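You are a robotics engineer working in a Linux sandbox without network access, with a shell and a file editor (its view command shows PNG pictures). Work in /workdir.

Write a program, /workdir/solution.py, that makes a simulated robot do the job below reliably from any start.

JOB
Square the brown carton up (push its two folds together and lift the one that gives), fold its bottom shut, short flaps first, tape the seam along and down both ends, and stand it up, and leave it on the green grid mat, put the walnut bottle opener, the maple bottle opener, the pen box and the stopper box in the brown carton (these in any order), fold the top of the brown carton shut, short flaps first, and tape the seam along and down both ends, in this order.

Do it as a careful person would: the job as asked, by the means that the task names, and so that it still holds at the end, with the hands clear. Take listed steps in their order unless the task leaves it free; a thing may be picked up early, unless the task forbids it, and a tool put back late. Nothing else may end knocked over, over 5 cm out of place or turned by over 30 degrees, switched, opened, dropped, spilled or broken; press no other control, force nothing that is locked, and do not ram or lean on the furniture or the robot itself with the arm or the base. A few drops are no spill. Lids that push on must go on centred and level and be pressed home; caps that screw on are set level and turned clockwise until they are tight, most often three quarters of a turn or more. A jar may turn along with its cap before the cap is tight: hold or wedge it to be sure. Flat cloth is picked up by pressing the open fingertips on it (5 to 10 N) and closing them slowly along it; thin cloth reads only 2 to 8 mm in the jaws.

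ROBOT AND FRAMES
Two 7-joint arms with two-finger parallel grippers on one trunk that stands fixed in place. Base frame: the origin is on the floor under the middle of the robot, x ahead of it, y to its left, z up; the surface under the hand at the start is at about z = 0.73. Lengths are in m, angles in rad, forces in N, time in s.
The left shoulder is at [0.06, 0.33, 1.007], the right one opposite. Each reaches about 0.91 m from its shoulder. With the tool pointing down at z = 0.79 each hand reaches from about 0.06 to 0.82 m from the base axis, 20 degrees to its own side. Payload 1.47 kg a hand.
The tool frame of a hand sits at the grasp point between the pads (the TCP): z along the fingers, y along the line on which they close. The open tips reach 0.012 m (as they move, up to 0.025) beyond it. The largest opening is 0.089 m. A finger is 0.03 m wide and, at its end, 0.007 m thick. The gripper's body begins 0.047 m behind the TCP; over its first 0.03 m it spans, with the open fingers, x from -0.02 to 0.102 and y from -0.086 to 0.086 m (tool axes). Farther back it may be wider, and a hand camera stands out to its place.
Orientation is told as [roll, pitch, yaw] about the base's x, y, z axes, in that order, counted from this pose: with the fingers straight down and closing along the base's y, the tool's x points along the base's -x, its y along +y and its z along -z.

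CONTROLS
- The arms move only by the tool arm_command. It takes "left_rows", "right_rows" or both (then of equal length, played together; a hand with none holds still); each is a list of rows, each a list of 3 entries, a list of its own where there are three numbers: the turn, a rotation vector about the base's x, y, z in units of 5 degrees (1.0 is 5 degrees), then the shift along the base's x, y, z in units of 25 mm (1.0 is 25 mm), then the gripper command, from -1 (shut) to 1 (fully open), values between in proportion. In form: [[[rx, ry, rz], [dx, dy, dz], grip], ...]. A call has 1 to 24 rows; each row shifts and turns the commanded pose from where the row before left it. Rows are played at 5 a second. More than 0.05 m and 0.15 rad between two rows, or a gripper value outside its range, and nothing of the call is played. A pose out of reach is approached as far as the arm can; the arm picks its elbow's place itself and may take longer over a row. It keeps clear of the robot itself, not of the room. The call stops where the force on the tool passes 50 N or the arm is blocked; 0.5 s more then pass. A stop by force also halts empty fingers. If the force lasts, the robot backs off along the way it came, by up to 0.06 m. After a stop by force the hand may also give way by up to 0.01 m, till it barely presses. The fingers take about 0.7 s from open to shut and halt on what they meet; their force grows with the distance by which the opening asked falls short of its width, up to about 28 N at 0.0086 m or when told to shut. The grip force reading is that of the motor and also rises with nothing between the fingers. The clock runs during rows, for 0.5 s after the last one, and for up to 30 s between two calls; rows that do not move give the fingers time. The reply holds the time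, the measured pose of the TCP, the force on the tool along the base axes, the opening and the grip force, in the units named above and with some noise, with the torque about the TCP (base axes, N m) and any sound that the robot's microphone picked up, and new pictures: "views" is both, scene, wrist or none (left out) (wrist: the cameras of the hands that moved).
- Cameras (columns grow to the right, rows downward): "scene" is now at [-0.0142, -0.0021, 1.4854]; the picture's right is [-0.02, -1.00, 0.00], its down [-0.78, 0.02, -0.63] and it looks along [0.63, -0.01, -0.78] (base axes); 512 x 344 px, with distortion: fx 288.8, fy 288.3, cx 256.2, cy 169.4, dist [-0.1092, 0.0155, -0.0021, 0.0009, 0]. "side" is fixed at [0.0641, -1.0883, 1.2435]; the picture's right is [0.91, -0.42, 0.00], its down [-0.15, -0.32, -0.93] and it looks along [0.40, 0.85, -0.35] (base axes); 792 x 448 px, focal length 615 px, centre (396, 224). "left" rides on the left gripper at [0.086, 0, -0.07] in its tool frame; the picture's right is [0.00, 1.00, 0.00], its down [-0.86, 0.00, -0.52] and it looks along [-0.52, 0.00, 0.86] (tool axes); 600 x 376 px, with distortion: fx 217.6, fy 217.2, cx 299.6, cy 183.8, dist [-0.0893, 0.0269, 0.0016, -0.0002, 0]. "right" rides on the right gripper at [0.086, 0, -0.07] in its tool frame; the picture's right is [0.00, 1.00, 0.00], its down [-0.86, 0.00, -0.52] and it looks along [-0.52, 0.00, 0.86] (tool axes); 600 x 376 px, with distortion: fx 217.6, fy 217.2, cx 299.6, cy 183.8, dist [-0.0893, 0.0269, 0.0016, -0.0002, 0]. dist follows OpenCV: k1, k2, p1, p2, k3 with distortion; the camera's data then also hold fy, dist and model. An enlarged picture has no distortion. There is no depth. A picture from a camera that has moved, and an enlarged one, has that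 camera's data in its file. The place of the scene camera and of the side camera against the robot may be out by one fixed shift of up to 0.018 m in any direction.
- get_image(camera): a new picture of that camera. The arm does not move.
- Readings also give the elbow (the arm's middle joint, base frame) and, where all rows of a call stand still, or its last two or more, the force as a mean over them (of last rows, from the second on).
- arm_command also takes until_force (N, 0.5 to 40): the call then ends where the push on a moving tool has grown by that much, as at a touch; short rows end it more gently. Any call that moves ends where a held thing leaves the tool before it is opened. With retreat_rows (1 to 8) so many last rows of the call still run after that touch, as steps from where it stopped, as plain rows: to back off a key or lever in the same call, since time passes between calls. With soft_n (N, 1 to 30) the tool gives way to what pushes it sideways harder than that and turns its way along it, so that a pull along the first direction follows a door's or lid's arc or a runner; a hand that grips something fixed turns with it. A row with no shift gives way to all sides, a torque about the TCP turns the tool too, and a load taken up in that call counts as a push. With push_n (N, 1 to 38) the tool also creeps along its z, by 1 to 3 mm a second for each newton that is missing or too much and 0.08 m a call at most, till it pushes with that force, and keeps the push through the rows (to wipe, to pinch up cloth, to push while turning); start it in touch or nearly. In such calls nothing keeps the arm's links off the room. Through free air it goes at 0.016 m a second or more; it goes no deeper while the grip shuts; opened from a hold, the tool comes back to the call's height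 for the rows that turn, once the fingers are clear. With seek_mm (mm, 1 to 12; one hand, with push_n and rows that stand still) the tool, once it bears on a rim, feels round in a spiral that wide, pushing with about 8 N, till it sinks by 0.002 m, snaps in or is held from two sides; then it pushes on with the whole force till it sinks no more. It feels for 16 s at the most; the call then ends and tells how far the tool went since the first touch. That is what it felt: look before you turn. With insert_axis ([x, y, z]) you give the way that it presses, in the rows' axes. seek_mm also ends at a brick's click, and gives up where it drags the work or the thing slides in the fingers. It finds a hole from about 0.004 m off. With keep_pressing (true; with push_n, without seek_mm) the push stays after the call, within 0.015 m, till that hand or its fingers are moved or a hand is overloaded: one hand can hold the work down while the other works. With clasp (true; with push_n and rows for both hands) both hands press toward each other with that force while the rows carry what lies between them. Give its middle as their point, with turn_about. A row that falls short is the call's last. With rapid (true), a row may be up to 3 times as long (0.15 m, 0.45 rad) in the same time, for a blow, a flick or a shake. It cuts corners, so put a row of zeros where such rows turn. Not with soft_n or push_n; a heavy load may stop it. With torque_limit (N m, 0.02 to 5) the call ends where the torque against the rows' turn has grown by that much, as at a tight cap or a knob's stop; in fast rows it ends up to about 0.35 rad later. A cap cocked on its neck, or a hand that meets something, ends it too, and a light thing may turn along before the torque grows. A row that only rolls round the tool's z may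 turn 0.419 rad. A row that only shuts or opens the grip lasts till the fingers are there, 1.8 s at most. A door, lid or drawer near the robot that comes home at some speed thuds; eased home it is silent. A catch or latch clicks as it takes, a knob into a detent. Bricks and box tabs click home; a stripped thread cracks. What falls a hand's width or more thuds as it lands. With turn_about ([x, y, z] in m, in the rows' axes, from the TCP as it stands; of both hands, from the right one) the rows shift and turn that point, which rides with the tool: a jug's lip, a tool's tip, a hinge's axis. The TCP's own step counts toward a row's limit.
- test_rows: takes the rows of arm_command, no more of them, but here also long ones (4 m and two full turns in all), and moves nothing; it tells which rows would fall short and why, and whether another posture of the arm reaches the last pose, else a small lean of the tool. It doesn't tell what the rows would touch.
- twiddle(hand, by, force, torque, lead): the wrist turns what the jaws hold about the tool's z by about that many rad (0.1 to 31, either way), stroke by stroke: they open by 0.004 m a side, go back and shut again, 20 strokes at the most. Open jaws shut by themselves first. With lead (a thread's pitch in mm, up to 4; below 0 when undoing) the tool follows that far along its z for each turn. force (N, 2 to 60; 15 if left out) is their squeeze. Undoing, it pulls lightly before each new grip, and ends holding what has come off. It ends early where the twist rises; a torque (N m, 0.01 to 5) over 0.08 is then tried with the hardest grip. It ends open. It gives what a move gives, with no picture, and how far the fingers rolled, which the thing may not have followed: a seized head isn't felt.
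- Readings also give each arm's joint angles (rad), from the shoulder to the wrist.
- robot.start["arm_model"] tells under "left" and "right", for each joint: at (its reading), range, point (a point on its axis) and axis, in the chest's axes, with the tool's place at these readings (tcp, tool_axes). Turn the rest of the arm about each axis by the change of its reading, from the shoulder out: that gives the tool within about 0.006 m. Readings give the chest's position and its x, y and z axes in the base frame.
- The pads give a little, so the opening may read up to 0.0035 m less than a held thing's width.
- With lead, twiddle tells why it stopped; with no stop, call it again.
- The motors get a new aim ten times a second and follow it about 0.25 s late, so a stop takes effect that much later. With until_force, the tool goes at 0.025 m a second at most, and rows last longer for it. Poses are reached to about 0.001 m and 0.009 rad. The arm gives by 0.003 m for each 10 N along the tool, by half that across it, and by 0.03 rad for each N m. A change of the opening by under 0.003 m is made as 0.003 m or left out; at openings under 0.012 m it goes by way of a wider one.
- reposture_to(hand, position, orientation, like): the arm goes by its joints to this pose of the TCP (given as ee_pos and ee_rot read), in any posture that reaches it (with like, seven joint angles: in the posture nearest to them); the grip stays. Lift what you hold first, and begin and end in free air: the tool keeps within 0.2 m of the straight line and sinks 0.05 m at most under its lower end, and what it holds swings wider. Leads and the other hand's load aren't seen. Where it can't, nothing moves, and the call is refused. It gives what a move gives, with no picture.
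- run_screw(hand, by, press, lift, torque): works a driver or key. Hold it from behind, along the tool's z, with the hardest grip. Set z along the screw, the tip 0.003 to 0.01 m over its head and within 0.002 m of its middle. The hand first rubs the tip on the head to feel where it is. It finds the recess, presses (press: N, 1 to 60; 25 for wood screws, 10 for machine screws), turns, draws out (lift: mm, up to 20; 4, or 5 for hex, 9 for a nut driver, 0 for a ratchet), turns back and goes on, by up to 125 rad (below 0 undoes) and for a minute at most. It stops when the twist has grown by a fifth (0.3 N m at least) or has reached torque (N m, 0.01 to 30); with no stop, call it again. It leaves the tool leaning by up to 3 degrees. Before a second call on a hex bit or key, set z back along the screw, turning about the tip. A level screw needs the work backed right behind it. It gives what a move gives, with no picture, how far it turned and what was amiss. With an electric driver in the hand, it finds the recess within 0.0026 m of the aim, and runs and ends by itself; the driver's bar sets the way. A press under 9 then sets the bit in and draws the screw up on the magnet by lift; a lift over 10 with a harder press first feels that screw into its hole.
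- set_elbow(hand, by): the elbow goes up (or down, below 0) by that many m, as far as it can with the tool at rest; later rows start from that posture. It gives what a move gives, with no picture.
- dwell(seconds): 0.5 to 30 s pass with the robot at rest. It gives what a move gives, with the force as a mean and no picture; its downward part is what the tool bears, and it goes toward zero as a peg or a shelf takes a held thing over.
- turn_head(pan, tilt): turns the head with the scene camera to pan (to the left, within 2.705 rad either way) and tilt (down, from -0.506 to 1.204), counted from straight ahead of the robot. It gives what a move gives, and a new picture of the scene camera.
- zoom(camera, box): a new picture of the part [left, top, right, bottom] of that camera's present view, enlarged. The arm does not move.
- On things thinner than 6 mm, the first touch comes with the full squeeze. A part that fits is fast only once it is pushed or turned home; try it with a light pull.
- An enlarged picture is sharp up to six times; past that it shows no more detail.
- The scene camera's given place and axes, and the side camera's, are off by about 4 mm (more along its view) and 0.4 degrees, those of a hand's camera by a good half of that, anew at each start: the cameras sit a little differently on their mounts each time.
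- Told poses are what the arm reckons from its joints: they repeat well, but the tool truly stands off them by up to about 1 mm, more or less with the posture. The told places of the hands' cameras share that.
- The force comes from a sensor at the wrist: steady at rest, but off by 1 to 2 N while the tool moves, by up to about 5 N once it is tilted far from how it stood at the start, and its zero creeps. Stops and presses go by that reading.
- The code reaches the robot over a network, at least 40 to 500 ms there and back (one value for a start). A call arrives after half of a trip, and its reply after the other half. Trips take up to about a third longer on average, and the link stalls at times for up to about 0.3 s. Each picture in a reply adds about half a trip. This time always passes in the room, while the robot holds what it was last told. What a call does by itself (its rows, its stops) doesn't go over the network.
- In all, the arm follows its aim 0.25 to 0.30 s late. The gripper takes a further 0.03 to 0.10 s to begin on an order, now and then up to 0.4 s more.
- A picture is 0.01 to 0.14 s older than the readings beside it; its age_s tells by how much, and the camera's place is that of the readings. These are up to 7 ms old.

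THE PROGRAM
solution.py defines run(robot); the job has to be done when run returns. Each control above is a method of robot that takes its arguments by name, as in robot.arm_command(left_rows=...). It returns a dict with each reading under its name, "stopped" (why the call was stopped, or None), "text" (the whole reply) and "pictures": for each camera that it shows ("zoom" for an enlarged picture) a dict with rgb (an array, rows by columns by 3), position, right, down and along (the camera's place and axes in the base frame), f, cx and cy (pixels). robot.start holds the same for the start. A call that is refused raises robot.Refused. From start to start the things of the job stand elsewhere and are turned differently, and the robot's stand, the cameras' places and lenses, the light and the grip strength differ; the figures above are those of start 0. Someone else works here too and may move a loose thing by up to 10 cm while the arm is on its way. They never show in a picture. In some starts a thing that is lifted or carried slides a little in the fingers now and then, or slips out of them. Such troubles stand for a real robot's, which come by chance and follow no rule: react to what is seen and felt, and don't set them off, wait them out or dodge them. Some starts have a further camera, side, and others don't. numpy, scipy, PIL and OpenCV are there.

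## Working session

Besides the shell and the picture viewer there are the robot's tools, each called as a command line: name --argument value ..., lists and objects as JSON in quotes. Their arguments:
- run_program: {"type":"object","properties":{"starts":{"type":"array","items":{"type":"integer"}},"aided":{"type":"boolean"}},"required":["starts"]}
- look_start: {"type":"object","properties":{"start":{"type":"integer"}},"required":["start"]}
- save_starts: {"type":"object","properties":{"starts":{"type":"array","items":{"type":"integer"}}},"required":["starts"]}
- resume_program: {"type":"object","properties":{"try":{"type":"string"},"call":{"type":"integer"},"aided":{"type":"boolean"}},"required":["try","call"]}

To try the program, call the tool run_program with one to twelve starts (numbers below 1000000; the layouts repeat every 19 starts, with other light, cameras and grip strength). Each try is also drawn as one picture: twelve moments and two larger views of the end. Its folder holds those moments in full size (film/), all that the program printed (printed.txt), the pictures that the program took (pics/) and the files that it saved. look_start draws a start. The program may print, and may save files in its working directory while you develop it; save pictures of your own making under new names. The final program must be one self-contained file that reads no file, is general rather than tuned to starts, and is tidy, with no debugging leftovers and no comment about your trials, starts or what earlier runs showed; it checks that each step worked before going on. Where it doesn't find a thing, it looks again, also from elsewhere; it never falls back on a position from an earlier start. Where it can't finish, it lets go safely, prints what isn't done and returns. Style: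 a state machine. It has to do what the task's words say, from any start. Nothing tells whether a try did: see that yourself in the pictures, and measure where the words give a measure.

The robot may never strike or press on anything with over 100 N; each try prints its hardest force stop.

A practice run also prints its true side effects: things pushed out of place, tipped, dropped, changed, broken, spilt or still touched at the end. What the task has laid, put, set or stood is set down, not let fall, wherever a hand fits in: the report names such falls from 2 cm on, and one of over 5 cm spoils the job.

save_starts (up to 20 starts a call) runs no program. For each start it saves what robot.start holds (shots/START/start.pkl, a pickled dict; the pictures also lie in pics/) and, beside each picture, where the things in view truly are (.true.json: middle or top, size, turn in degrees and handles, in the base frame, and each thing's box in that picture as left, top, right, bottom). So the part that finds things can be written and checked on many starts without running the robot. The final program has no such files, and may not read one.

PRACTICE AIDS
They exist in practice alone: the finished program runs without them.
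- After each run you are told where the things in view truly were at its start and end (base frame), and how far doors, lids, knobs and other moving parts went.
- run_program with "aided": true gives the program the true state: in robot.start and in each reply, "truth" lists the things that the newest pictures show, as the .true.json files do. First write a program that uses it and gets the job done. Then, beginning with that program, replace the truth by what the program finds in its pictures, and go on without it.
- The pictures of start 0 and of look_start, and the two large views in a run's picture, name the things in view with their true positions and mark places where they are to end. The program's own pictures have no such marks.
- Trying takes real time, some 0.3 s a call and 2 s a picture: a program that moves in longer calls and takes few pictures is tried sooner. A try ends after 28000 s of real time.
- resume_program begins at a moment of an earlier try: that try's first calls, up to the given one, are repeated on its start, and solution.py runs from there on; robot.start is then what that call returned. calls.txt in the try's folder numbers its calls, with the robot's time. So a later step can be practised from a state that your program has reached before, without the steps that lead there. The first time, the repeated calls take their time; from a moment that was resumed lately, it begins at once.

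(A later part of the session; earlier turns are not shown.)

run_program --starts '[246,247,248,249,250,251,252,253,254,255,256,257]' --aided true

```text
start 246: the program ran to its end; ended at 918 s after 397 calls; force stops 0; side effects: none; picture: runs/099_start246/film.png
truly, at the start (base frame, m): brown carton middle [0.569, -0.18, 0.732], turned -88.0 degrees; green grid mat top [0.638, -0.16, 0.73], turned -90.0 degrees; walnut bottle opener middle [0.507, 0.111, 0.741], turned -171.0 degrees; brown carton inside top [0.527, -0.182, 0.808], turned -88.0 degrees; maple bottle opener middle [0.622, 0.179, 0.741], turned 17.0 degrees; pen box middle [0.778, 0.112, 0.743], turned 176.0 degrees; stopper box middle [0.52, 0.267, 0.749], turned -86.0 degrees; brown carton left bottom flap middle [0.486, -0.149, 0.738], turned to 0.0 degrees (shut 90.0, open 0.0); brown carton front bottom flap middle [0.483, -0.184, 0.732], turned to 0.0 degrees (shut 90.0, open 0.0); brown carton back bottom flap middle [0.49, -0.334, 0.741], turned to 0.0 degrees (shut 90.0, open 0.0); brown carton left wall middle [0.568, -0.145, 0.738], turned to 2.0 degrees (shut 90.0, open 0.0); brown carton back wall middle [0.576, -0.33, 0.741], turned to 178.0 degrees (shut 90.0, open 0.0); brown carton left top flap middle [0.65, -0.142, 0.738], turned to 0.0 degrees (shut 90.0, open 0.0); brown carton front top flap middle [0.656, -0.177, 0.732], turned to 0.0 degrees (shut 90.0, open 0.0); brown carton back top flap middle [0.662, -0.326, 0.741], turned to 0.0 degrees (shut 90.0, open 0.0)
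truly, at the end (base frame, m): brown carton middle [0.66, -0.132, 0.78], turned -76.0 degrees; green grid mat top [0.638, -0.16, 0.73], turned -90.0 degrees; walnut bottle opener middle [0.584, -0.192, 0.77], turned -159.0 degrees; brown carton inside top [0.586, -0.151, 0.738], turned -76.0 degrees; maple bottle opener middle [0.583, -0.195, 0.748], turned 22.0 degrees; pen box middle [0.578, -0.179, 0.794], turned -159.0 degrees; stopper box middle [0.601, -0.095, 0.756], turned -72.0 degrees
truly, parts that move: brown carton left bottom flap turns from 90 (shut) to 0 (open) degrees: 0 at the start, -0.2 to 91.6 on the way, 89.7 at the end; brown carton front bottom flap turns from 90 (shut) to 0 (open) degrees: 0 at the start, 0 to 90.3 on the way, 90 at the end; brown carton back bottom flap turns from 90 (shut) to 0 (open) degrees: 0 at the start, -13.5 to 90.3 on the way, 90 at the end; brown carton left wall turns from 90 (shut) to 0 (open) degrees: 2 at the start, 2 to 134.2 on the way, 89.8 at the end; brown carton back wall turns from 90 (shut) to 0 (open) degrees: 178 at the start, 45.8 to 178 on the way, 90.2 at the end; brown carton left top flap turns from 90 (shut) to 0 (open) degrees: 0 at the start, -1.4 to 90.6 on the way, 89.9 at the end; brown carton front top flap turns from 90 (shut) to 0 (open) degrees: 0 at the start, -1.7 to 90.3 on the way, 90.2 at the end; brown carton back top flap turns from 90 (shut) to 0 (open) degrees: 0 at the start, -1.7 to 90.3 on the way, 90.2 at the end
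0:survey 11:find_things 16:make_room 17:square 36:upend 46:overfold 55:short_flaps 64:long_flaps 72:shut 77:take_gun 85:lift_gun 90:first_end 109:seam 117:last_end 122:down_end 128:leave_seam 133:put_gun 143:check_tape 151:turn_over 167:seek_good 174:pick !! pick: a hand met something on its way
180:review_goods 180:review_carton 185:seek_good 192:pick 199:stow 209:seek_good 214:pick 221:stow 232:seek_good 237:pick 244:stow 254:seek_good 259:pick 266:fetch 274:pick 281:stow 291:seek_good 297:short_flaps 306:long_flaps 314:shut 319:take_gun 327:lift_gun 332:first_end 352:seam 361:last_end 366:down_end 372:leave_seam 377:put_gun 387:check_tape 395:finish 397:report !! The job is done.
real 921

start 247: the program ran to its end; ended at 946 s after 362 calls; force stops 0; side effects: none; picture: runs/099_start247/film.png
truly, at the start (base frame, m): brown carton middle [0.532, -0.108, 0.732], turned -69.0 degrees; green grid mat top [0.588, -0.16, 0.73], turned -90.0 degrees; walnut bottle opener middle [0.511, 0.105, 0.741], turned 102.0 degrees; brown carton inside top [0.493, -0.123, 0.808], turned -69.0 degrees; maple bottle opener middle [0.489, 0.262, 0.741], turned -11.0 degrees; pen box middle [0.639, 0.276, 0.743], turned 44.0 degrees; stopper box middle [0.688, 0.111, 0.749], turned 45.0 degrees; brown carton back wall middle [0.586, -0.247, 0.741], turned to 178.0 degrees (shut 90.0, open 0.0); brown carton back bottom flap middle [0.506, -0.279, 0.741], turned to 0.0 degrees (shut 90.0, open 0.0); brown carton right bottom flap middle [0.522, -0.31, 0.734], turned to -0.0 degrees (shut 90.0, open 0.0); brown carton right wall middle [0.599, -0.28, 0.734], turned to 2.0 degrees (shut 90.0, open 0.0); brown carton front bottom flap middle [0.452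, -0.139, 0.732], turned to 0.0 degrees (shut 90.0, open 0.0); brown carton back top flap middle [0.667, -0.216, 0.741], turned to 0.0 degrees (shut 90.0, open 0.0); brown carton left bottom flap middle [0.443, -0.105, 0.738], turned to 0.0 degrees (shut 90.0, open 0.0); brown carton left wall middle [0.52, -0.075, 0.738], turned to 2.0 degrees (shut 90.0, open 0.0); brown carton right top flap middle [0.676, -0.25, 0.734], turned to -0.0 degrees (shut 90.0, open 0.0)
truly, at the end (base frame, m): brown carton middle [0.624, -0.131, 0.78], turned -78.0 degrees; green grid mat top [0.588, -0.16, 0.73], turned -90.0 degrees; walnut bottle opener middle [0.546, -0.183, 0.77], turned 16.0 degrees; brown carton inside top [0.549, -0.147, 0.738], turned -78.0 degrees; maple bottle opener middle [0.546, -0.187, 0.748], turned -159.0 degrees; pen box middle [0.54, -0.168, 0.793], turned 19.0 degrees; stopper box middle [0.574, -0.092, 0.756], turned 110.0 degrees
truly, parts that move: brown carton back wall turns from 90 (shut) to 0 (open) degrees: 178 at the start, 45.8 to 178 on the way, 90.4 at the end; brown carton back bottom flap turns from 90 (shut) to 0 (open) degrees: 0 at the start, -13.7 to 90.3 on the way, 90 at the end; brown carton right bottom flap turns from 90 (shut) to 0 (open) degrees: -0 at the start, -0.7 to 90.3 on the way, 89.7 at the end; brown carton right wall turns from 90 (shut) to 0 (open) degrees: 2 at the start, 2 to 134.2 on the way, 89.6 at the end; brown carton front bottom flap turns from 90 (shut) to 0 (open) degrees: 0 at the start, 0 to 90.3 on the way, 90 at the end; brown carton back top flap turns from 90 (shut) to 0 (open) degrees: 0 at the start, -1.8 to 90.3 on the way, 90.2 at the end; brown carton left bottom flap turns from 90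 (shut) to 0 (open) degrees: 0 at the start, -0.3 to 90.2 on the way, 89.7 at the end; brown carton left wall turns from 90 (shut) to 0 (open) degrees: 2 at the start, 2 to 134.2 on the way, 89.6 at the end
0:survey 13:find_things 18:make_room 19:square 38:upend 48:overfold 56:short_flaps 65:long_flaps 73:shut 78:take_gun 86:lift_gun 91:first_end 110:seam 117:last_end 122:down_end 127:leave_seam 132:put_gun 142:check_tape 150:turn_over 166:seek_good 173:pick 180:stow 190:seek_good 195:pick 202:stow 213:seek_good 218:pick 225:stow 235:seek_good 240:pick 247:stow 257:seek_good 263:short_flaps 272:long_flaps 280:shut 284:take_gun 292:lift_gun 297:first_end 318:seam 327:last_end 332:down_end 337:leave_seam 342:put_gun 352:check_tape 360:finish 362:report !! The job is done.
real 947

start 248: the program ran to its end; ended at 827 s after 362 calls; force stops 0; side effects: none; picture: runs/099_start248/film.png
truly, at the start (base frame, m): brown carton middle [0.494, -0.11, 0.732], turned -74.0 degrees; green grid mat top [0.538, -0.21, 0.73], turned -90.0 degrees; walnut bottle opener middle [0.477, 0.09, 0.741], turned -67.0 degrees; brown carton inside top [0.453, -0.121, 0.808], turned -74.0 degrees; maple bottle opener middle [0.51, 0.238, 0.741], turned 153.0 degrees; pen box middle [0.648, 0.09, 0.743], turned 175.0 degrees; stopper box middle [0.744, 0.119, 0.749], turned -105.0 degrees; brown carton back bottom flap middle [0.452, -0.278, 0.741], turned to 0.0 degrees (shut 90.0, open 0.0); brown carton right bottom flap middle [0.465, -0.31, 0.734], turned to -0.0 degrees (shut 90.0, open 0.0); brown carton front bottom flap middle [0.411, -0.134, 0.732], turned to 0.0 degrees (shut 90.0, open 0.0); brown carton back wall middle [0.535, -0.254,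 0.741], turned to 178.0 degrees (shut 90.0, open 0.0); brown carton left bottom flap middle [0.405, -0.099, 0.738], turned to 0.0 degrees (shut 90.0, open 0.0); brown carton right wall middle [0.544, -0.288, 0.734], turned to 2.0 degrees (shut 90.0, open 0.0); brown carton left wall middle [0.484, -0.076, 0.738], turned to 2.0 degrees (shut 90.0, open 0.0); brown carton back top flap middle [0.618, -0.231, 0.741], turned to 0.0 degrees (shut 90.0, open 0.0); brown carton right top flap middle [0.624, -0.266, 0.734], turned to -0.0 degrees (shut 90.0, open 0.0)
truly, at the end (base frame, m): brown carton middle [0.615, -0.134, 0.78], turned -77.0 degrees; green grid mat top [0.538, -0.21, 0.73], turned -90.0 degrees; walnut bottle opener middle [0.536, -0.19, 0.77], turned -159.0 degrees; brown carton inside top [0.54, -0.152, 0.738], turned -77.0 degrees; maple bottle opener middle [0.536, -0.192, 0.748], turned 22.0 degrees; pen box middle [0.531, -0.175, 0.793], turned -161.0 degrees; stopper box middle [0.554, -0.093, 0.756], turned 109.0 degrees; catcher bottom middle [0.588, 0.627, 0.762], turned -90.0 degrees
truly, parts that move: brown carton back bottom flap turns from 90 (shut) to 0 (open) degrees: 0 at the start, -14.3 to 90.3 on the way, 90 at the end; brown carton right bottom flap turns from 90 (shut) to 0 (open) degrees: -0 at the start, -0.6 to 91.7 on the way, 89.7 at the end; brown carton front bottom flap turns from 90 (shut) to 0 (open) degrees: 0 at the start, 0 to 90.3 on the way, 90 at the end; brown carton back wall turns from 90 (shut) to 0 (open) degrees: 178 at the start, 46 to 178 on the way, 90.2 at the end; brown carton left bottom flap turns from 90 (shut) to 0 (open) degrees: 0 at the start, -0.5 to 91.9 on the way, 89.7 at the end;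 brown carton right wall turns from 90 (shut) to 0 (open) degrees: 2 at the start, 2 to 134 on the way, 89.8 at the end; brown carton left wall turns from 90 (shut) to 0 (open) degrees: 2 at the start, 2 to 134 on the way, 89.8 at the end; brown carton back top flap turns from 90 (shut) to 0 (open) degrees: 0 at the start, -2.3 to 90.3 on the way, 90.1 at the end
0:survey 11:find_things 16:make_room 17:square 36:upend 45:overfold 53:short_flaps 62:long_flaps 70:shut 75:take_gun 83:lift_gun 88:first_end 107:seam 114:last_end 119:down_end 125:leave_seam 130:put_gun 140:check_tape 148:turn_over 164:seek_good 171:pick 178:stow 188:seek_good 193:pick 200:stow 211:seek_good 216:pick 223:stow 233:seek_good 238:pick 245:stow 255:seek_good 261:short_flaps 270:long_flaps 278:shut 283:take_gun 291:lift_gun 296:first_end 316:seam 326:last_end 331:down_end 337:leave_seam 342:put_gun 352:check_tape 360:finish 362:report !! The job is done.
real 844

start 249: the program ran to its end; ended at 890 s after 391 calls; force stops 0; side effects: none; picture: runs/099_start249/film.png
truly, at the start (base frame, m): brown carton middle [0.638, -0.185, 0.732], turned -90.0 degrees; green grid mat top [0.638, -0.26, 0.73], turned -90.0 degrees; walnut bottle opener middle [0.573, 0.005, 0.741], turned -90.0 degrees; brown carton inside top [0.596, -0.185, 0.808], turned -90.0 degrees; maple bottle opener middle [0.601, 0.136, 0.741], turned 178.0 degrees; pen box middle [0.745, 0.128, 0.743], turned 96.0 degrees; stopper box middle [0.705, -0.003, 0.749], turned 33.0 degrees; brown carton front bottom flap middle [0.552, -0.185, 0.732], turned to 0.0 degrees (shut 90.0, open 0.0); brown carton left bottom flap middle [0.556, -0.15, 0.738], turned to 0.0 degrees (shut 90.0, open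 0.0); brown carton back bottom flap middle [0.552, -0.335, 0.741], turned to 0.0 degrees (shut 90.0, open 0.0); brown carton right bottom flap middle [0.556, -0.37, 0.734], turned to -0.0 degrees (shut 90.0, open 0.0); brown carton left wall middle [0.638, -0.15, 0.738], turned to 2.0 degrees (shut 90.0, open 0.0); brown carton back wall middle [0.638, -0.335, 0.741], turned to 178.0 degrees (shut 90.0, open 0.0); catcher bottom middle [0.688, 0.577, 0.762], turned -90.0 degrees; notched catcher side middle [0.688, 0.625, 0.766], turned -90.0 degrees; brown carton right wall middle [0.638, -0.37, 0.734], turned to 2.0 degrees (shut 90.0, open 0.0)
truly, at the end (base frame, m): brown carton middle [0.666, -0.173, 0.78], turned -78.0 degrees; green grid mat top [0.638, -0.26, 0.73], turned -90.0 degrees; walnut bottle opener middle [0.589, -0.233, 0.77], turned -160.0 degrees; brown carton inside top [0.591, -0.189, 0.738], turned -78.0 degrees; maple bottle opener middle [0.59, -0.233, 0.748], turned -159.0 degrees; pen box middle [0.579, -0.218, 0.794], turned 17.0 degrees; stopper box middle [0.614, -0.131, 0.756], turned -70.0 degrees
truly, parts that move: brown carton front bottom flap turns from 90 (shut) to 0 (open) degrees: 0 at the start, 0 to 90.3 on the way, 90 at the end; brown carton left bottom flap turns from 90 (shut) to 0 (open) degrees: 0 at the start, -0.1 to 90.6 on the way, 89.7 at the end; brown carton back bottom flap turns from 90 (shut) to 0 (open) degrees: 0 at the start, -12.1 to 90.3 on the way, 90 at the end; brown carton right bottom flap turns from 90 (shut) to 0 (open) degrees: -0 at the start, -0.9 to 90.9 on the way, 89.7 at the end; brown carton left wall turns from 90 (shut) to 0 (open) degrees: 2 at the start, 2 to 133.9 on the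 way, 89.7 at the end; brown carton back wall turns from 90 (shut) to 0 (open) degrees: 178 at the start, 46.1 to 178 on the way, 90.3 at the end; brown carton right wall turns from 90 (shut) to 0 (open) degrees: 2 at the start, 2 to 133.9 on the way, 89.7 at the end; brown carton back top flap turns from 90 (shut) to 0 (open) degrees: 0 at the start, -2.2 to 90.3 on the way, 90.2 at the end
0:survey 12:find_things 17:make_room 26:make_room 27:square 46:upend 55:overfold 64:short_flaps 73:long_flaps 81:shut 86:take_gun 94:lift_gun 99:first_end 118:seam 125:last_end 130:down_end 136:leave_seam 141:put_gun 151:check_tape 159:turn_over 175:seek_good 182:pick 189:stow 199:seek_good 204:pick 211:fetch 217:pick 224:stow 235:seek_good 240:pick 247:stow 257:seek_good 262:pick 269:stow 281:seek_good 287:short_flaps 296:long_flaps 304:shut 309:take_gun 317:lift_gun 322:first_end 345:seam 354:last_end 359:down_end 365:leave_seam 371:put_gun 381:check_tape 389:finish 391:report !! The job is done.
real 920

start 250: the program ran to its end; ended at 1190 s after 471 calls; force stops 0; side effects: none; picture: runs/099_start250/film.png
truly, at the start (base frame, m): brown carton middle [0.53, -0.025, 0.732], turned -68.0 degrees; green grid mat top [0.538, -0.11, 0.73], turned -90.0 degrees; walnut bottle opener middle [0.499, 0.157, 0.741], turned -81.0 degrees; brown carton inside top [0.491, -0.041, 0.808], turned -68.0 degrees; maple bottle opener middle [0.472, 0.258, 0.741], turned -93.0 degrees; pen box middle [0.603, 0.205, 0.743], turned -180.0 degrees; stopper box middle [0.685, 0.183, 0.749], turned -121.0 degrees; brown carton back bottom flap middle [0.506, -0.196, 0.741], turned to 0.0 degrees (shut 90.0, open 0.0); brown carton front bottom flap middle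 [0.45, -0.057, 0.732], turned to 0.0 degrees (shut 90.0, open 0.0); brown carton left top flap middle [0.594, 0.038, 0.738], turned to 0.0 degrees (shut 90.0, open 0.0); brown carton left bottom flap middle [0.441, -0.023, 0.738], turned to 0.0 degrees (shut 90.0, open 0.0); brown carton left wall middle [0.517, 0.007, 0.738], turned to 2.0 degrees (shut 90.0, open 0.0); brown carton right bottom flap middle [0.522, -0.228, 0.734], turned to -0.0 degrees (shut 90.0, open 0.0); brown carton back wall middle [0.586, -0.164, 0.741], turned to 178.0 degrees (shut 90.0, open 0.0); brown carton front top flap middle [0.61, 0.007, 0.732], turned to 0.0 degrees (shut 90.0, open 0.0); brown carton right wall middle [0.599, -0.197, 0.734], turned to 2.0 degrees (shut 90.0, open 0.0)
truly, at the end (base frame, m): brown carton middle [0.621, -0.135, 0.78], turned -79.0 degrees; green grid mat top [0.538, -0.11, 0.73], turned -90.0 degrees; walnut bottle opener middle [0.545, -0.192, 0.77], turned -162.0 degrees; brown carton inside top [0.546, -0.15, 0.738], turned -79.0 degrees; maple bottle opener middle [0.543, -0.192, 0.748], turned -162.0 degrees; pen box middle [0.54, -0.177, 0.794], turned -161.0 degrees; stopper box middle [0.564, -0.097, 0.756], turned 109.0 degrees
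truly, parts that move: brown carton back bottom flap turns from 90 (shut) to 0 (open) degrees: 0 at the start, -14.6 to 90.3 on the way, 90 at the end; brown carton front bottom flap turns from 90 (shut) to 0 (open) degrees: 0 at the start, 0 to 90.3 on the way, 90 at the end; brown carton left top flap turns from 90 (shut) to 0 (open) degrees: 0 at the start, -1.3 to 91.6 on the way, 89.9 at the end; brown carton left bottom flap turns from 90 (shut) to 0 (open) degrees: 0 at the start, 0 to 91.8 on the way, 89.7 at the end; brown carton left wall turns from 90 (shut) to 0 (open) degrees: 2 at the start, 2 to 135 on the way, 89.6 at the end; brown carton right bottom flap turns from 90 (shut) to 0 (open) degrees: -0 at the start, -0.8 to 92.1 on the way, 89.7 at the end; brown carton back wall turns from 90 (shut) to 0 (open) degrees: 178 at the start, 45 to 178 on the way, 90.4 at the end; brown carton front top flap turns from 90 (shut) to 0 (open) degrees: 0 at the start, -1.5 to 90.3 on the way, 90.2 at the end
0:survey 11:find_things 16:make_room 25:make_room 26:square 45:upend 55:overfold 63:short_flaps 72:long_flaps 80:shut 85:take_gun 93:lift_gun 98:first_end 118:seam 124:last_end 129:down_end 135:leave_seam 140:put_gun 150:check_tape 158:turn_over 174:seek_good 181:pick !! pick: the maple bottle opener slipped out of the left hand
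189:review_goods 189:review_carton 194:seek_good 201:pick 208:stow 218:seek_good 223:pick 230:stow 241:seek_good 246:pick 253:stow 265:seek_good 270:pick !! pick: the pen box slipped out of the left hand
278:review_goods 278:review_carton 283:seek_good 290:pick 297:stow 307:seek_good 313:short_flaps 322:long_flaps 330:shut 335:take_gun 343:lift_gun !! lift_gun: the tape gun slipped out of the right hand
346:review_gun 355:take_gun 362:flip_gun 371:review_gun 375:take_gun 384:put_gun 392:take_gun 400:lift_gun 405:first_end 426:seam 435:last_end 440:down_end 446:leave_seam 451:put_gun 461:check_tape 469:finish 471:report !! The job is done.
real 1212

start 251: the program ran to its end; ended at 934 s after 364 calls; force stops 0; side effects: none; picture: runs/099_start251/film.png
truly, at the start (base frame, m): brown carton middle [0.538, 0.015, 0.732], turned -90.0 degrees; green grid mat top [0.538, -0.06, 0.73], turned -90.0 degrees; walnut bottle opener middle [0.473, 0.205, 0.741], turned -90.0 degrees; brown carton inside top [0.496, 0.015, 0.808], turned -90.0 degrees; maple bottle opener middle [0.433, 0.366, 0.741], turned -88.0 degrees; pen box middle [0.603, 0.255, 0.743], turned -180.0 degrees; stopper box middle [0.693, 0.27, 0.749], turned -122.0 degrees; brown carton back bottom flap middle [0.452, -0.135, 0.741], turned to 0.0 degrees (shut 90.0, open 0.0); brown carton right bottom flap middle [0.456, -0.17, 0.734], turned to -0.0 degrees (shut 90.0, open 0.0); brown carton back wall middle [0.538, -0.135, 0.741], turned to 178.0 degrees (shut 90.0, open 0.0); brown carton right wall middle [0.538, -0.17, 0.734], turned to 2.0 degrees (shut 90.0, open 0.0); brown carton front bottom flap middle [0.452, 0.015, 0.732], turned to 0.0 degrees (shut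 90.0, open 0.0); brown carton left bottom flap middle [0.456, 0.05, 0.738], turned to 0.0 degrees (shut 90.0, open 0.0); brown carton back top flap middle [0.624, -0.135, 0.741], turned to 0.0 degrees (shut 90.0, open 0.0); brown carton right top flap middle [0.62, -0.17, 0.734], turned to -0.0 degrees (shut 90.0, open 0.0); brown carton left wall middle [0.538, 0.05, 0.738], turned to 2.0 degrees (shut 90.0, open 0.0)
truly, at the end (base frame, m): brown carton middle [0.63, -0.079, 0.78], turned -78.0 degrees; green grid mat top [0.538, -0.06, 0.73], turned -90.0 degrees; walnut bottle opener middle [0.553, -0.137, 0.77], turned -160.0 degrees; brown carton inside top [0.555, -0.095, 0.738], turned -78.0 degrees; maple bottle opener middle [0.553, -0.137, 0.748], turned -158.0 degrees; pen box middle [0.55, -0.122, 0.794], turned -160.0 degrees; stopper box middle [0.578, -0.037, 0.756], turned 110.0 degrees
truly, parts that move: brown carton back bottom flap turns from 90 (shut) to 0 (open) degrees: 0 at the start, -13.2 to 90.3 on the way, 90 at the end; brown carton right bottom flap turns from 90 (shut) to 0 (open) degrees: -0 at the start, -0.6 to 91 on the way, 89.7 at the end; brown carton back wall turns from 90 (shut) to 0 (open) degrees: 178 at the start, 45.3 to 178 on the way, 90.3 at the end; brown carton right wall turns from 90 (shut) to 0 (open) degrees: 2 at the start, 2 to 134.7 on the way, 89.7 at the end; brown carton front bottom flap turns from 90 (shut) to 0 (open) degrees: 0 at the start, 0 to 90.3 on the way, 90 at the end; brown carton left bottom flap turns from 90 (shut) to 0 (open) degrees: 0 at the start, -0.5 to 90.5 on the way, 89.7 at the end; brown carton back top flap turns from 90 (shut) to 0 (open) degrees: 0 at the start, -1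 to 90.3 on the way, 90.2 at the end; brown carton right top flap turns from 90 (shut) to 0 (open) degrees: -0 at the start, -0 to 90.1 on the way, 89.9 at the end
0:survey 12:find_things 17:make_room 18:square 37:upend 47:overfold 56:short_flaps 65:long_flaps 73:shut 78:take_gun 86:lift_gun 91:first_end 111:seam 117:last_end 122:down_end 128:leave_seam 133:put_gun 143:check_tape 151:turn_over 169:seek_good 176:pick 183:stow 193:seek_good 198:pick 205:stow 216:seek_good 221:pick 228:stow 238:seek_good 243:pick 250:stow 260:seek_good 266:short_flaps 275:long_flaps 283:shut 287:take_gun 295:lift_gun 300:first_end 319:seam 328:last_end 333:down_end 338:leave_seam 344:put_gun 354:check_tape 362:finish 364:report !! The job is done.
real 901

start 252: the program ran to its end; ended at 931 s after 407 calls; force stops 0; side effects: none; picture: runs/099_start252/film.png
truly, at the start (base frame, m): brown carton middle [0.538, -0.135, 0.732], turned -90.0 degrees; green grid mat top [0.538, -0.21, 0.73], turned -90.0 degrees; walnut bottle opener middle [0.45, 0.056, 0.741], turned 98.0 degrees; brown carton inside top [0.496, -0.135, 0.808], turned -90.0 degrees; maple bottle opener middle [0.453, 0.193, 0.741], turned -171.0 degrees; pen box middle [0.637, 0.089, 0.743], turned -74.0 degrees; stopper box middle [0.71, 0.175, 0.749], turned 7.0 degrees; brown carton back wall middle [0.538, -0.285, 0.741], turned to 178.0 degrees (shut 90.0, open 0.0); brown carton back top flap middle [0.624, -0.285, 0.741], turned to 0.0 degrees (shut 90.0, open 0.0); brown carton back bottom flap middle [0.452, -0.285, 0.741], turned to 0.0 degrees (shut 90.0, open 0.0); brown carton right bottom flap middle [0.456, -0.32, 0.734], turned to -0.0 degrees (shut 90.0, open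 0.0); red tape gun middle [0.562, -0.523, 0.759], turned 5.0 degrees; brown carton front top flap middle [0.624, -0.135, 0.732], turned to 0.0 degrees (shut 90.0, open 0.0); brown carton left wall middle [0.538, -0.1, 0.738], turned to 2.0 degrees (shut 90.0, open 0.0); brown carton left top flap middle [0.62, -0.1, 0.738], turned to 0.0 degrees (shut 90.0, open 0.0); brown carton front bottom flap middle [0.452, -0.135, 0.732], turned to 0.0 degrees (shut 90.0, open 0.0)
truly, at the end (base frame, m): brown carton middle [0.615, -0.132, 0.78], turned -76.0 degrees; green grid mat top [0.538, -0.21, 0.73], turned -90.0 degrees; walnut bottle opener middle [0.537, -0.187, 0.77], turned 15.0 degrees; brown carton inside top [0.54, -0.151, 0.738], turned -76.0 degrees; maple bottle opener middle [0.539, -0.19, 0.748], turned -160.0 degrees; pen box middle [0.531, -0.171, 0.793], turned -158.0 degrees; stopper box middle [0.562, -0.091, 0.756], turned -70.0 degrees; red tape gun middle [0.563, -0.523, 0.759], turned 5.0 degrees; catcher bottom middle [0.588, 0.627, 0.762], turned -90.0 degrees
truly, parts that move: brown carton back wall turns from 90 (shut) to 0 (open) degrees: 178 at the start, 45.6 to 178 on the way, 90.2 at the end; brown carton back top flap turns from 90 (shut) to 0 (open) degrees: 0 at the start, -2.1 to 90.3 on the way, 90.2 at the end; brown carton back bottom flap turns from 90 (shut) to 0 (open) degrees: 0 at the start, -14 to 90.3 on the way, 90 at the end; brown carton right bottom flap turns from 90 (shut) to 0 (open) degrees: -0 at the start, -0.8 to 90.8 on the way, 89.7 at the end; brown carton front top flap turns from 90 (shut) to 0 (open) degrees: 0 at the start, -1.4 to 90.3 on the way, 90.2 at the end; brown carton left wall turns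 from 90 (shut) to 0 (open) degrees: 2 at the start, 2 to 134.4 on the way, 89.8 at the end; brown carton left top flap turns from 90 (shut) to 0 (open) degrees: 0 at the start, -1.3 to 90.2 on the way, 89.9 at the end; brown carton front bottom flap turns from 90 (shut) to 0 (open) degrees: 0 at the start, 0 to 90.3 on the way, 90 at the end
0:survey 11:find_things 16:make_room 17:square 36:upend 46:overfold 54:short_flaps 63:long_flaps 71:shut 76:take_gun 84:lift_gun 89:first_end 109:seam 115:last_end 121:down_end 126:leave_seam 132:put_gun 142:check_tape 150:turn_over 166:seek_good 173:pick 180:stow 190:seek_good 195:pick 202:stow 213:seek_good 218:pick !! pick: the walnut bottle opener slipped out of the left hand
226:review_goods 226:review_carton 231:seek_good 238:pick 245:stow 255:seek_good 260:pick 267:stow !! stow: the pen box slipped out of the left hand
271:review_goods 271:review_carton 276:seek_good 283:pick 290:stow 300:seek_good 306:short_flaps 315:long_flaps 323:shut 328:take_gun 336:lift_gun 341:first_end 361:seam 371:last_end 376:down_end 382:leave_seam 387:put_gun 397:check_tape 405:finish 407:report !! The job is done.
real 959

start 253: the program ran to its end; ended at 983 s after 425 calls; force stops 0; side effects: none; picture: runs/099_start253/film.png
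truly, at the start (base frame, m): brown carton middle [0.548, -0.13, 0.732], turned -67.0 degrees; green grid mat top [0.538, -0.21, 0.73], turned -90.0 degrees; walnut bottle opener middle [0.474, 0.089, 0.741], turned -154.0 degrees; brown carton inside top [0.509, -0.147, 0.808], turned -67.0 degrees; maple bottle opener middle [0.463, 0.24, 0.741], turned 170.0 degrees; pen box middle [0.575, 0.112, 0.743], turned -167.0 degrees; stopper box middle [0.829, 0.031, 0.749], turned -12.0 degrees; brown carton left bottom flap middle [0.458, -0.13, 0.738], turned to 0.0 degrees (shut 90.0, open 0.0); brown carton front bottom flap middle [0.468, -0.164, 0.732], turned to 0.0 degrees (shut 90.0, open 0.0); brown carton back bottom flap middle [0.526, -0.302, 0.741], turned to 0.0 degrees (shut 90.0, open 0.0); brown carton left wall middle [0.534, -0.098, 0.738], turned to 2.0 degrees (shut 90.0, open 0.0); brown carton right bottom flap middle [0.544, -0.333, 0.734], turned to -0.0 degrees (shut 90.0, open 0.0); brown carton back wall middle [0.606, -0.268, 0.741], turned to 178.0 degrees (shut 90.0, open 0.0); brown carton left top flap middle [0.61, -0.066, 0.738], turned to 0.0 degrees (shut 90.0, open 0.0); brown carton front top flap middle [0.628, -0.097, 0.732], turned to 0.0 degrees (shut 90.0, open 0.0); brown carton back top flap middle [0.686, -0.235, 0.741], turned to 0.0 degrees (shut 90.0, open 0.0)
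truly, at the end (base frame, m): brown carton middle [0.616, -0.133, 0.78], turned -77.0 degrees; green grid mat top [0.538, -0.21, 0.73], turned -90.0 degrees; walnut bottle opener middle [0.54, -0.193, 0.77], turned -160.0 degrees; brown carton inside top [0.541, -0.15, 0.738], turned -77.0 degrees; maple bottle opener middle [0.541, -0.192, 0.748], turned -157.0 degrees; pen box middle [0.533, -0.177, 0.794], turned -160.0 degrees; stopper box middle [0.563, -0.092, 0.756], turned -71.0 degrees; red tape gun middle [0.539, -0.48, 0.759], turned -4.0 degrees; catcher bottom middle [0.588, 0.627, 0.762], turned -90.0 degrees
truly, parts that move: brown carton left bottom flap turns from 90 (shut) to 0 (open) degrees: 0 at the start, -0.5 to 91 on the way, 89.7 at the end; brown carton front bottom flap turns from 90 (shut) to 0 (open) degrees: 0 at the start, 0 to 90.3 on the way, 90 at the end; brown carton back bottom flap turns from 90 (shut) to 0 (open) degrees: 0 at the start, -14 to 90.3 on the way, 90 at the end; brown carton left wall turns from 90 (shut) to 0 (open) degrees: 2 at the start, 2 to 134.2 on the way, 89.8 at the end; brown carton right bottom flap turns from 90 (shut) to 0 (open) degrees: -0 at the start, -0.5 to 91.1 on the way, 89.7 at the end; brown carton back wall turns from 90 (shut) to 0 (open) degrees: 178 at the start, 45.8 to 178 on the way, 90.2 at the end; brown carton left top flap turns from 90 (shut) to 0 (open) degrees: 0 at the start, -1.4 to 90.8 on the way, 89.9 at the end; brown carton front top flap turns from 90 (shut) to 0 (open) degrees: 0 at the start, -1.4 to 90.3 on the way, 90.2 at the end
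0:survey 11:find_things 16:make_room 17:square 36:upend 45:overfold 53:short_flaps 62:long_flaps 70:shut 75:take_gun 83:lift_gun !! lift_gun: the tape gun is not in the fingers as it should be
90:review_gun 90:put_gun 99:take_gun 107:lift_gun 112:first_end 131:seam 137:last_end 142:down_end 149:leave_seam 154:put_gun !! put_gun: the tape gun slipped out of the right hand
157:review_gun 161:take_gun 170:put_gun !! put_gun: it found no way there; nothing moved
174:review_gun 174:put_gun 188:check_tape 196:turn_over 212:seek_good 219:pick 226:stow 236:seek_good 241:pick 248:fetch 255:pick 262:stow 273:seek_good 278:pick 285:stow 297:seek_good 302:pick 309:stow 319:seek_good 325:short_flaps 334:long_flaps 342:shut 347:take_gun 355:lift_gun 360:first_end 380:seam 388:last_end 393:down_end 399:leave_seam 405:put_gun 415:check_tape 423:finish 425:report !! The job is done.
real 986

start 254: the program ran to its end; ended at 846 s after 381 calls; force stops 0; side effects: none; picture: runs/099_start254/film.png
truly, at the start (base frame, m): brown carton middle [0.656, -0.108, 0.732], turned -74.0 degrees; green grid mat top [0.638, -0.11, 0.73], turned -90.0 degrees; walnut bottle opener middle [0.553, 0.14, 0.741], turned -100.0 degrees; brown carton inside top [0.616, -0.119, 0.808], turned -74.0 degrees; maple bottle opener middle [0.493, 0.262, 0.741], turned -4.0 degrees; pen box middle [0.696, 0.325, 0.743], turned -122.0 degrees; stopper box middle [0.732, 0.174, 0.749], turned -133.0 degrees; brown carton left bottom flap middle [0.567, -0.097, 0.738], turned to 0.0 degrees (shut 90.0, open 0.0); brown carton front bottom flap middle [0.573, -0.132, 0.732], turned to 0.0 degrees (shut 90.0, open 0.0); brown carton left wall middle [0.646, -0.074, 0.738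], turned to 2.0 degrees (shut 90.0, open 0.0); brown carton back bottom flap middle [0.615, -0.276, 0.741], turned to 0.0 degrees (shut 90.0, open 0.0); brown carton right bottom flap middle [0.629, -0.308, 0.734], turned to -0.0 degrees (shut 90.0, open 0.0); brown carton back wall middle [0.698, -0.251, 0.741], turned to 178.0 degrees (shut 90.0, open 0.0); brown carton left top flap middle [0.726, -0.051, 0.738], turned to 0.0 degrees (shut 90.0, open 0.0); brown carton front top flap middle [0.739, -0.083, 0.732], turned to 0.0 degrees (shut 90.0, open 0.0); brown carton back top flap middle [0.781, -0.227, 0.741], turned to 0.0 degrees (shut 90.0, open 0.0)
truly, at the end (base frame, m): brown carton middle [0.671, -0.131, 0.78], turned -78.0 degrees; green grid mat top [0.638, -0.11, 0.73], turned -90.0 degrees; walnut bottle opener middle [0.592, -0.184, 0.77], turned -162.0 degrees; brown carton inside top [0.596, -0.147, 0.738], turned -78.0 degrees; maple bottle opener middle [0.592, -0.183, 0.748], turned 16.0 degrees; pen box middle [0.586, -0.169, 0.793], turned -160.0 degrees; stopper box middle [0.618, -0.09, 0.756], turned -71.0 degrees
truly, parts that move: brown carton left bottom flap turns from 90 (shut) to 0 (open) degrees: 0 at the start, -0.4 to 90.6 on the way, 89.7 at the end; brown carton front bottom flap turns from 90 (shut) to 0 (open) degrees: 0 at the start, 0 to 90.3 on the way, 90 at the end; brown carton left wall turns from 90 (shut) to 0 (open) degrees: 2 at the start, 2 to 134.1 on the way, 89.7 at the end; brown carton back bottom flap turns from 90 (shut) to 0 (open) degrees: 0 at the start, -12.4 to 90.3 on the way, 90 at the end; brown carton right bottom flap turns from 90 (shut) to 0 (open) degrees: -0 at the start, -0.7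 to 90.7 on the way, 89.7 at the end; brown carton back wall turns from 90 (shut) to 0 (open) degrees: 178 at the start, 45.9 to 178 on the way, 90.3 at the end; brown carton left top flap turns from 90 (shut) to 0 (open) degrees: 0 at the start, -1.3 to 90.4 on the way, 89.9 at the end; brown carton front top flap turns from 90 (shut) to 0 (open) degrees: 0 at the start, -1.6 to 90.3 on the way, 90.2 at the end
0:survey 11:find_things 16:make_room 27:make_room 28:square 47:upend 57:overfold 66:short_flaps 75:long_flaps 83:shut 88:take_gun 96:lift_gun 103:first_end 122:seam 128:last_end 133:down_end 139:leave_seam 144:put_gun 154:check_tape 162:turn_over 180:seek_good 187:pick 194:stow 204:seek_good 209:pick 216:stow 227:seek_good 232:pick 239:stow 249:seek_good 254:pick 261:stow 271:seek_good 277:short_flaps 286:long_flaps 294:shut 299:take_gun 307:lift_gun 314:first_end 335:seam 344:last_end 349:down_end 355:leave_seam 361:put_gun 371:check_tape 379:finish 381:report !! The job is done.
real 877

start 255: the program ran to its end; ended at 872 s after 381 calls; force stops 0; side effects: none; picture: runs/099_start255/film.png
truly, at the start (base frame, m): brown carton middle [0.506, -0.077, 0.732], turned -78.0 degrees; green grid mat top [0.588, -0.16, 0.73], turned -90.0 degrees; walnut bottle opener middle [0.638, 0.102, 0.741], turned -171.0 degrees; brown carton inside top [0.465, -0.086, 0.808], turned -78.0 degrees; maple bottle opener middle [0.474, 0.156, 0.741], turned -179.0 degrees; pen box middle [0.723, 0.275, 0.743], turned -102.0 degrees; stopper box middle [0.577, 0.287, 0.749], turned -58.0 degrees; brown carton back bottom flap middle [0.454, -0.242, 0.741], turned to 0.0 degrees (shut 90.0, open 0.0); brown carton right bottom flap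 middle [0.465, -0.276, 0.734], turned to -0.0 degrees (shut 90.0, open 0.0); brown carton front bottom flap middle [0.422, -0.096, 0.732], turned to 0.0 degrees (shut 90.0, open 0.0); brown carton back wall middle [0.538, -0.223, 0.741], turned to 178.0 degrees (shut 90.0, open 0.0); brown carton left bottom flap middle [0.418, -0.061, 0.738], turned to 0.0 degrees (shut 90.0, open 0.0); brown carton right wall middle [0.546, -0.258, 0.734], turned to 2.0 degrees (shut 90.0, open 0.0); brown carton left wall middle [0.498, -0.043, 0.738], turned to 2.0 degrees (shut 90.0, open 0.0); brown carton back top flap middle [0.623, -0.205, 0.741], turned to 0.0 degrees (shut 90.0, open 0.0); brown carton right top flap middle [0.626, -0.24, 0.734], turned to -0.0 degrees (shut 90.0, open 0.0)
truly, at the end (base frame, m): brown carton middle [0.621, -0.133, 0.78], turned -77.0 degrees; green grid mat top [0.588, -0.16, 0.73], turned -90.0 degrees; walnut bottle opener middle [0.546, -0.191, 0.77], turned -159.0 degrees; brown carton inside top [0.547, -0.15, 0.738], turned -77.0 degrees; maple bottle opener middle [0.545, -0.192, 0.748], turned -158.0 degrees; pen box middle [0.54, -0.176, 0.794], turned -160.0 degrees; stopper box middle [0.569, -0.092, 0.756], turned -70.0 degrees
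truly, parts that move: brown carton back bottom flap turns from 90 (shut) to 0 (open) degrees: 0 at the start, -13.9 to 90.3 on the way, 90 at the end; brown carton right bottom flap turns from 90 (shut) to 0 (open) degrees: -0 at the start, -0.4 to 91.4 on the way, 89.7 at the end; brown carton front bottom flap turns from 90 (shut) to 0 (open) degrees: 0 at the start, 0 to 90.3 on the way, 90 at the end; brown carton back wall turns from 90 (shut) to 0 (open) degrees: 178 at the start, 45.7 to 178 on the way, 90.3 at the end; brown carton left bottom flap turns from 90 (shut) to 0 (open) degrees: 0 at the start, -0.2 to 91.7 on the way, 89.7 at the end; brown carton right wall turns from 90 (shut) to 0 (open) degrees: 2 at the start, 2 to 134.3 on the way, 89.7 at the end; brown carton left wall turns from 90 (shut) to 0 (open) degrees: 2 at the start, 2 to 134.3 on the way, 89.7 at the end; brown carton back top flap turns from 90 (shut) to 0 (open) degrees: 0 at the start, -1.7 to 90.3 on the way, 90.2 at the end
0:survey 11:find_things 16:make_room 17:square 36:upend 46:overfold 54:short_flaps 63:long_flaps 71:shut 75:take_gun 83:lift_gun 88:first_end 109:seam 115:last_end 120:down_end 126:leave_seam 131:put_gun 141:check_tape 149:turn_over 165:seek_good 172:pick 179:stow 189:seek_good 194:pick 201:stow 212:seek_good 217:pick !! pick: the walnut bottle opener slipped out of the left hand
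225:review_goods 225:review_carton 230:seek_good 237:pick 244:stow 254:seek_good 259:pick 266:stow 276:seek_good 282:short_flaps 291:long_flaps 299:shut 303:take_gun 311:lift_gun 316:first_end 336:seam 345:last_end 349:down_end 355:leave_seam 361:put_gun 371:check_tape 379:finish 381:report !! The job is done.
real 883

start 256: the program ran to its end; ended at 965 s after 402 calls; force stops 0; side effects: none; picture: runs/099_start256/film.png
truly, at the start (base frame, m): brown carton middle [0.545, -0.201, 0.732], turned -94.0 degrees; green grid mat top [0.538, -0.26, 0.73], turned -90.0 degrees; walnut bottle opener middle [0.472, 0.018, 0.741], turned -94.0 degrees; brown carton inside top [0.503, -0.198, 0.808], turned -94.0 degrees; maple bottle opener middle [0.509, 0.13, 0.741], turned -18.0 degrees; pen box middle [0.616, 0.041, 0.743], turned 180.0 degrees; stopper box middle [0.7, 0.08, 0.749], turned -99.0 degrees; brown carton back bottom flap middle [0.448, -0.344, 0.741], turned to 0.0 degrees (shut 90.0, open 0.0); brown carton right bottom flap middle [0.449, -0.379, 0.734], turned to -0.0 degrees (shut 90.0, open 0.0); brown carton back wall middle [0.534, -0.351, 0.741], turned to 178.0 degrees (shut 90.0, open 0.0); brown carton front bottom flap middle [0.459, -0.194, 0.732], turned to 0.0 degrees (shut 90.0, open 0.0); brown carton right wall middle [0.531, -0.386, 0.734], turned to 2.0 degrees (shut 90.0, open 0.0); brown carton left bottom flap middle [0.466, -0.16, 0.738], turned to 0.0 degrees (shut 90.0, open 0.0); brown carton left wall middle [0.548, -0.166, 0.738], turned to 2.0 degrees (shut 90.0, open 0.0); brown carton back top flap middle [0.62, -0.357, 0.741], turned to 0.0 degrees (shut 90.0, open 0.0); brown carton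 right top flap middle [0.613, -0.392, 0.734], turned to -0.0 degrees (shut 90.0, open 0.0)
truly, at the end (base frame, m): brown carton middle [0.616, -0.162, 0.78], turned -77.0 degrees; green grid mat top [0.538, -0.26, 0.73], turned -90.0 degrees; walnut bottle opener middle [0.538, -0.214, 0.77], turned -160.0 degrees; brown carton inside top [0.541, -0.179, 0.738], turned -77.0 degrees; maple bottle opener middle [0.532, -0.219, 0.748], turned 16.0 degrees; pen box middle [0.532, -0.2, 0.793], turned -160.0 degrees; stopper box middle [0.557, -0.123, 0.756], turned -70.0 degrees; red tape gun middle [0.559, -0.557, 0.759], turned 0.0 degrees; catcher bottom middle [0.588, 0.577, 0.762], turned -90.0 degrees; notched catcher side middle [0.588, 0.625, 0.766], turned -90.0 degrees; notched catcher side middle [0.588, 0.673, 0.766], turned -90.0 degrees
truly, parts that move: brown carton back bottom flap turns from 90 (shut) to 0 (open) degrees: 0 at the start, -13.7 to 90.3 on the way, 90 at the end; brown carton right bottom flap turns from 90 (shut) to 0 (open) degrees: -0 at the start, -0.3 to 90 on the way, 89.7 at the end; brown carton back wall turns from 90 (shut) to 0 (open) degrees: 178 at the start, 45 to 178 on the way, 90.3 at the end; brown carton front bottom flap turns from 90 (shut) to 0 (open) degrees: 0 at the start, 0 to 90.3 on the way, 90 at the end; brown carton right wall turns from 90 (shut) to 0 (open) degrees: 2 at the start, 2 to 135 on the way, 89.7 at the end; brown carton left bottom flap turns from 90 (shut) to 0 (open) degrees: 0 at the start, -0.3 to 90.5 on the way, 89.7 at the end; brown carton left wall turns from 90 (shut) to 0 (open) degrees: 2 at the start, 2 to 135 on the way, 89.7 at the end; brown carton back top flap turns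 from 90 (shut) to 0 (open) degrees: 0 at the start, -1.7 to 90.3 on the way, 90.2 at the end
0:survey 11:find_things 16:make_room 25:make_room 26:square 45:upend 54:overfold 63:short_flaps 72:long_flaps 80:shut 85:take_gun 93:lift_gun 98:first_end 117:seam 123:last_end 128:down_end 134:leave_seam 139:put_gun 149:check_tape 157:turn_over 173:seek_good 180:pick 187:stow 197:seek_good 202:pick !! pick: the left hand did not get hold of the stopper box
209:review_goods 209:review_carton 214:seek_good 221:pick 228:fetch 234:pick 241:stow 252:seek_good 257:pick 264:stow 276:seek_good 281:pick 288:stow 298:seek_good 304:short_flaps 313:long_flaps 321:shut 326:take_gun 334:lift_gun 339:first_end 358:seam 366:last_end 371:down_end 377:leave_seam 382:put_gun 392:check_tape 400:finish 402:report !! The job is done.
real 945

start 257: the program ran to its end; ended at 865 s after 392 calls; force stops 0; side effects: none; picture: runs/099_start257/film.png
truly, at the start (base frame, m): brown carton middle [0.488, 0.015, 0.732], turned -90.0 degrees; green grid mat top [0.488, -0.06, 0.73], turned -90.0 degrees; walnut bottle opener middle [0.431, 0.193, 0.741], turned 74.0 degrees; brown carton inside top [0.446, 0.015, 0.808], turned -90.0 degrees; maple bottle opener middle [0.408, 0.33, 0.741], turned 25.0 degrees; pen box middle [0.553, 0.255, 0.743], turned -180.0 degrees; stopper box middle [0.658, 0.238, 0.749], turned -25.0 degrees; brown carton back wall middle [0.488, -0.135, 0.741], turned to 178.0 degrees (shut 90.0, open 0.0); brown carton back top flap middle [0.574, -0.135, 0.741], turned to 0.0 degrees (shut 90.0, open 0.0); brown carton back bottom flap middle [0.402, -0.135, 0.741], turned to 0.0 degrees (shut 90.0, open 0.0); brown carton right bottom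 flap middle [0.406, -0.17, 0.734], turned to -0.0 degrees (shut 90.0, open 0.0); brown carton front top flap middle [0.574, 0.015, 0.732], turned to 0.0 degrees (shut 90.0, open 0.0); red tape gun middle [0.512, -0.373, 0.759], turned 5.0 degrees; brown carton left wall middle [0.488, 0.05, 0.738], turned to 2.0 degrees (shut 90.0, open 0.0); brown carton left top flap middle [0.57, 0.05, 0.738], turned to 0.0 degrees (shut 90.0, open 0.0); brown carton front bottom flap middle [0.402, 0.015, 0.732], turned to 0.0 degrees (shut 90.0, open 0.0)
truly, at the end (base frame, m): brown carton middle [0.587, -0.086, 0.78], turned -77.0 degrees; green grid mat top [0.488, -0.06, 0.73], turned -90.0 degrees; walnut bottle opener middle [0.509, -0.139, 0.77], turned 17.0 degrees; brown carton inside top [0.513, -0.103, 0.738], turned -77.0 degrees; maple bottle opener middle [0.51, -0.144, 0.748], turned 18.0 degrees; pen box middle [0.503, -0.126, 0.793], turned -160.0 degrees; stopper box middle [0.529, -0.049, 0.756], turned -72.0 degrees; red tape gun middle [0.512, -0.374, 0.759], turned 5.0 degrees
truly, parts that move: brown carton back wall turns from 90 (shut) to 0 (open) degrees: 178 at the start, 45.8 to 178 on the way, 90.2 at the end; brown carton back top flap turns from 90 (shut) to 0 (open) degrees: 0 at the start, -2.3 to 90.3 on the way, 90.2 at the end; brown carton back bottom flap turns from 90 (shut) to 0 (open) degrees: 0 at the start, -14.2 to 90.3 on the way, 90 at the end; brown carton right bottom flap turns from 90 (shut) to 0 (open) degrees: -0 at the start, -0.3 to 91.2 on the way, 89.7 at the end; brown carton front top flap turns from 90 (shut) to 0 (open) degrees: 0 at the start, -1.6 to 90.3 on the way, 90.2 at the end; brown carton left wall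 turns from 90 (shut) to 0 (open) degrees: 2 at the start, 2 to 134.1 on the way, 89.8 at the end; brown carton left top flap turns from 90 (shut) to 0 (open) degrees: 0 at the start, -1.2 to 90.4 on the way, 89.9 at the end; brown carton front bottom flap turns from 90 (shut) to 0 (open) degrees: 0 at the start, 0 to 90.3 on the way, 90 at the end
0:survey 11:find_things 16:make_room 24:make_room 25:square 44:upend 54:overfold 63:short_flaps 72:long_flaps 80:shut 84:take_gun 92:lift_gun 97:first_end 117:seam 124:last_end 129:down_end 135:leave_seam 140:put_gun 150:check_tape 158:turn_over 174:seek_good 181:pick 188:stow !! stow: the left hand met something on its way into the carton
194:review_goods 195:fetch 203:pick 210:stow 220:seek_good 225:pick 232:stow 243:seek_good 248:pick 255:stow 267:seek_good 272:pick 279:stow 289:seek_good 295:short_flaps 304:long_flaps 312:shut 316:take_gun 324:lift_gun 329:first_end 347:seam 355:last_end 360:down_end 366:leave_seam 372:put_gun 382:check_tape 390:finish 392:report !! The job is done.
real 856
```

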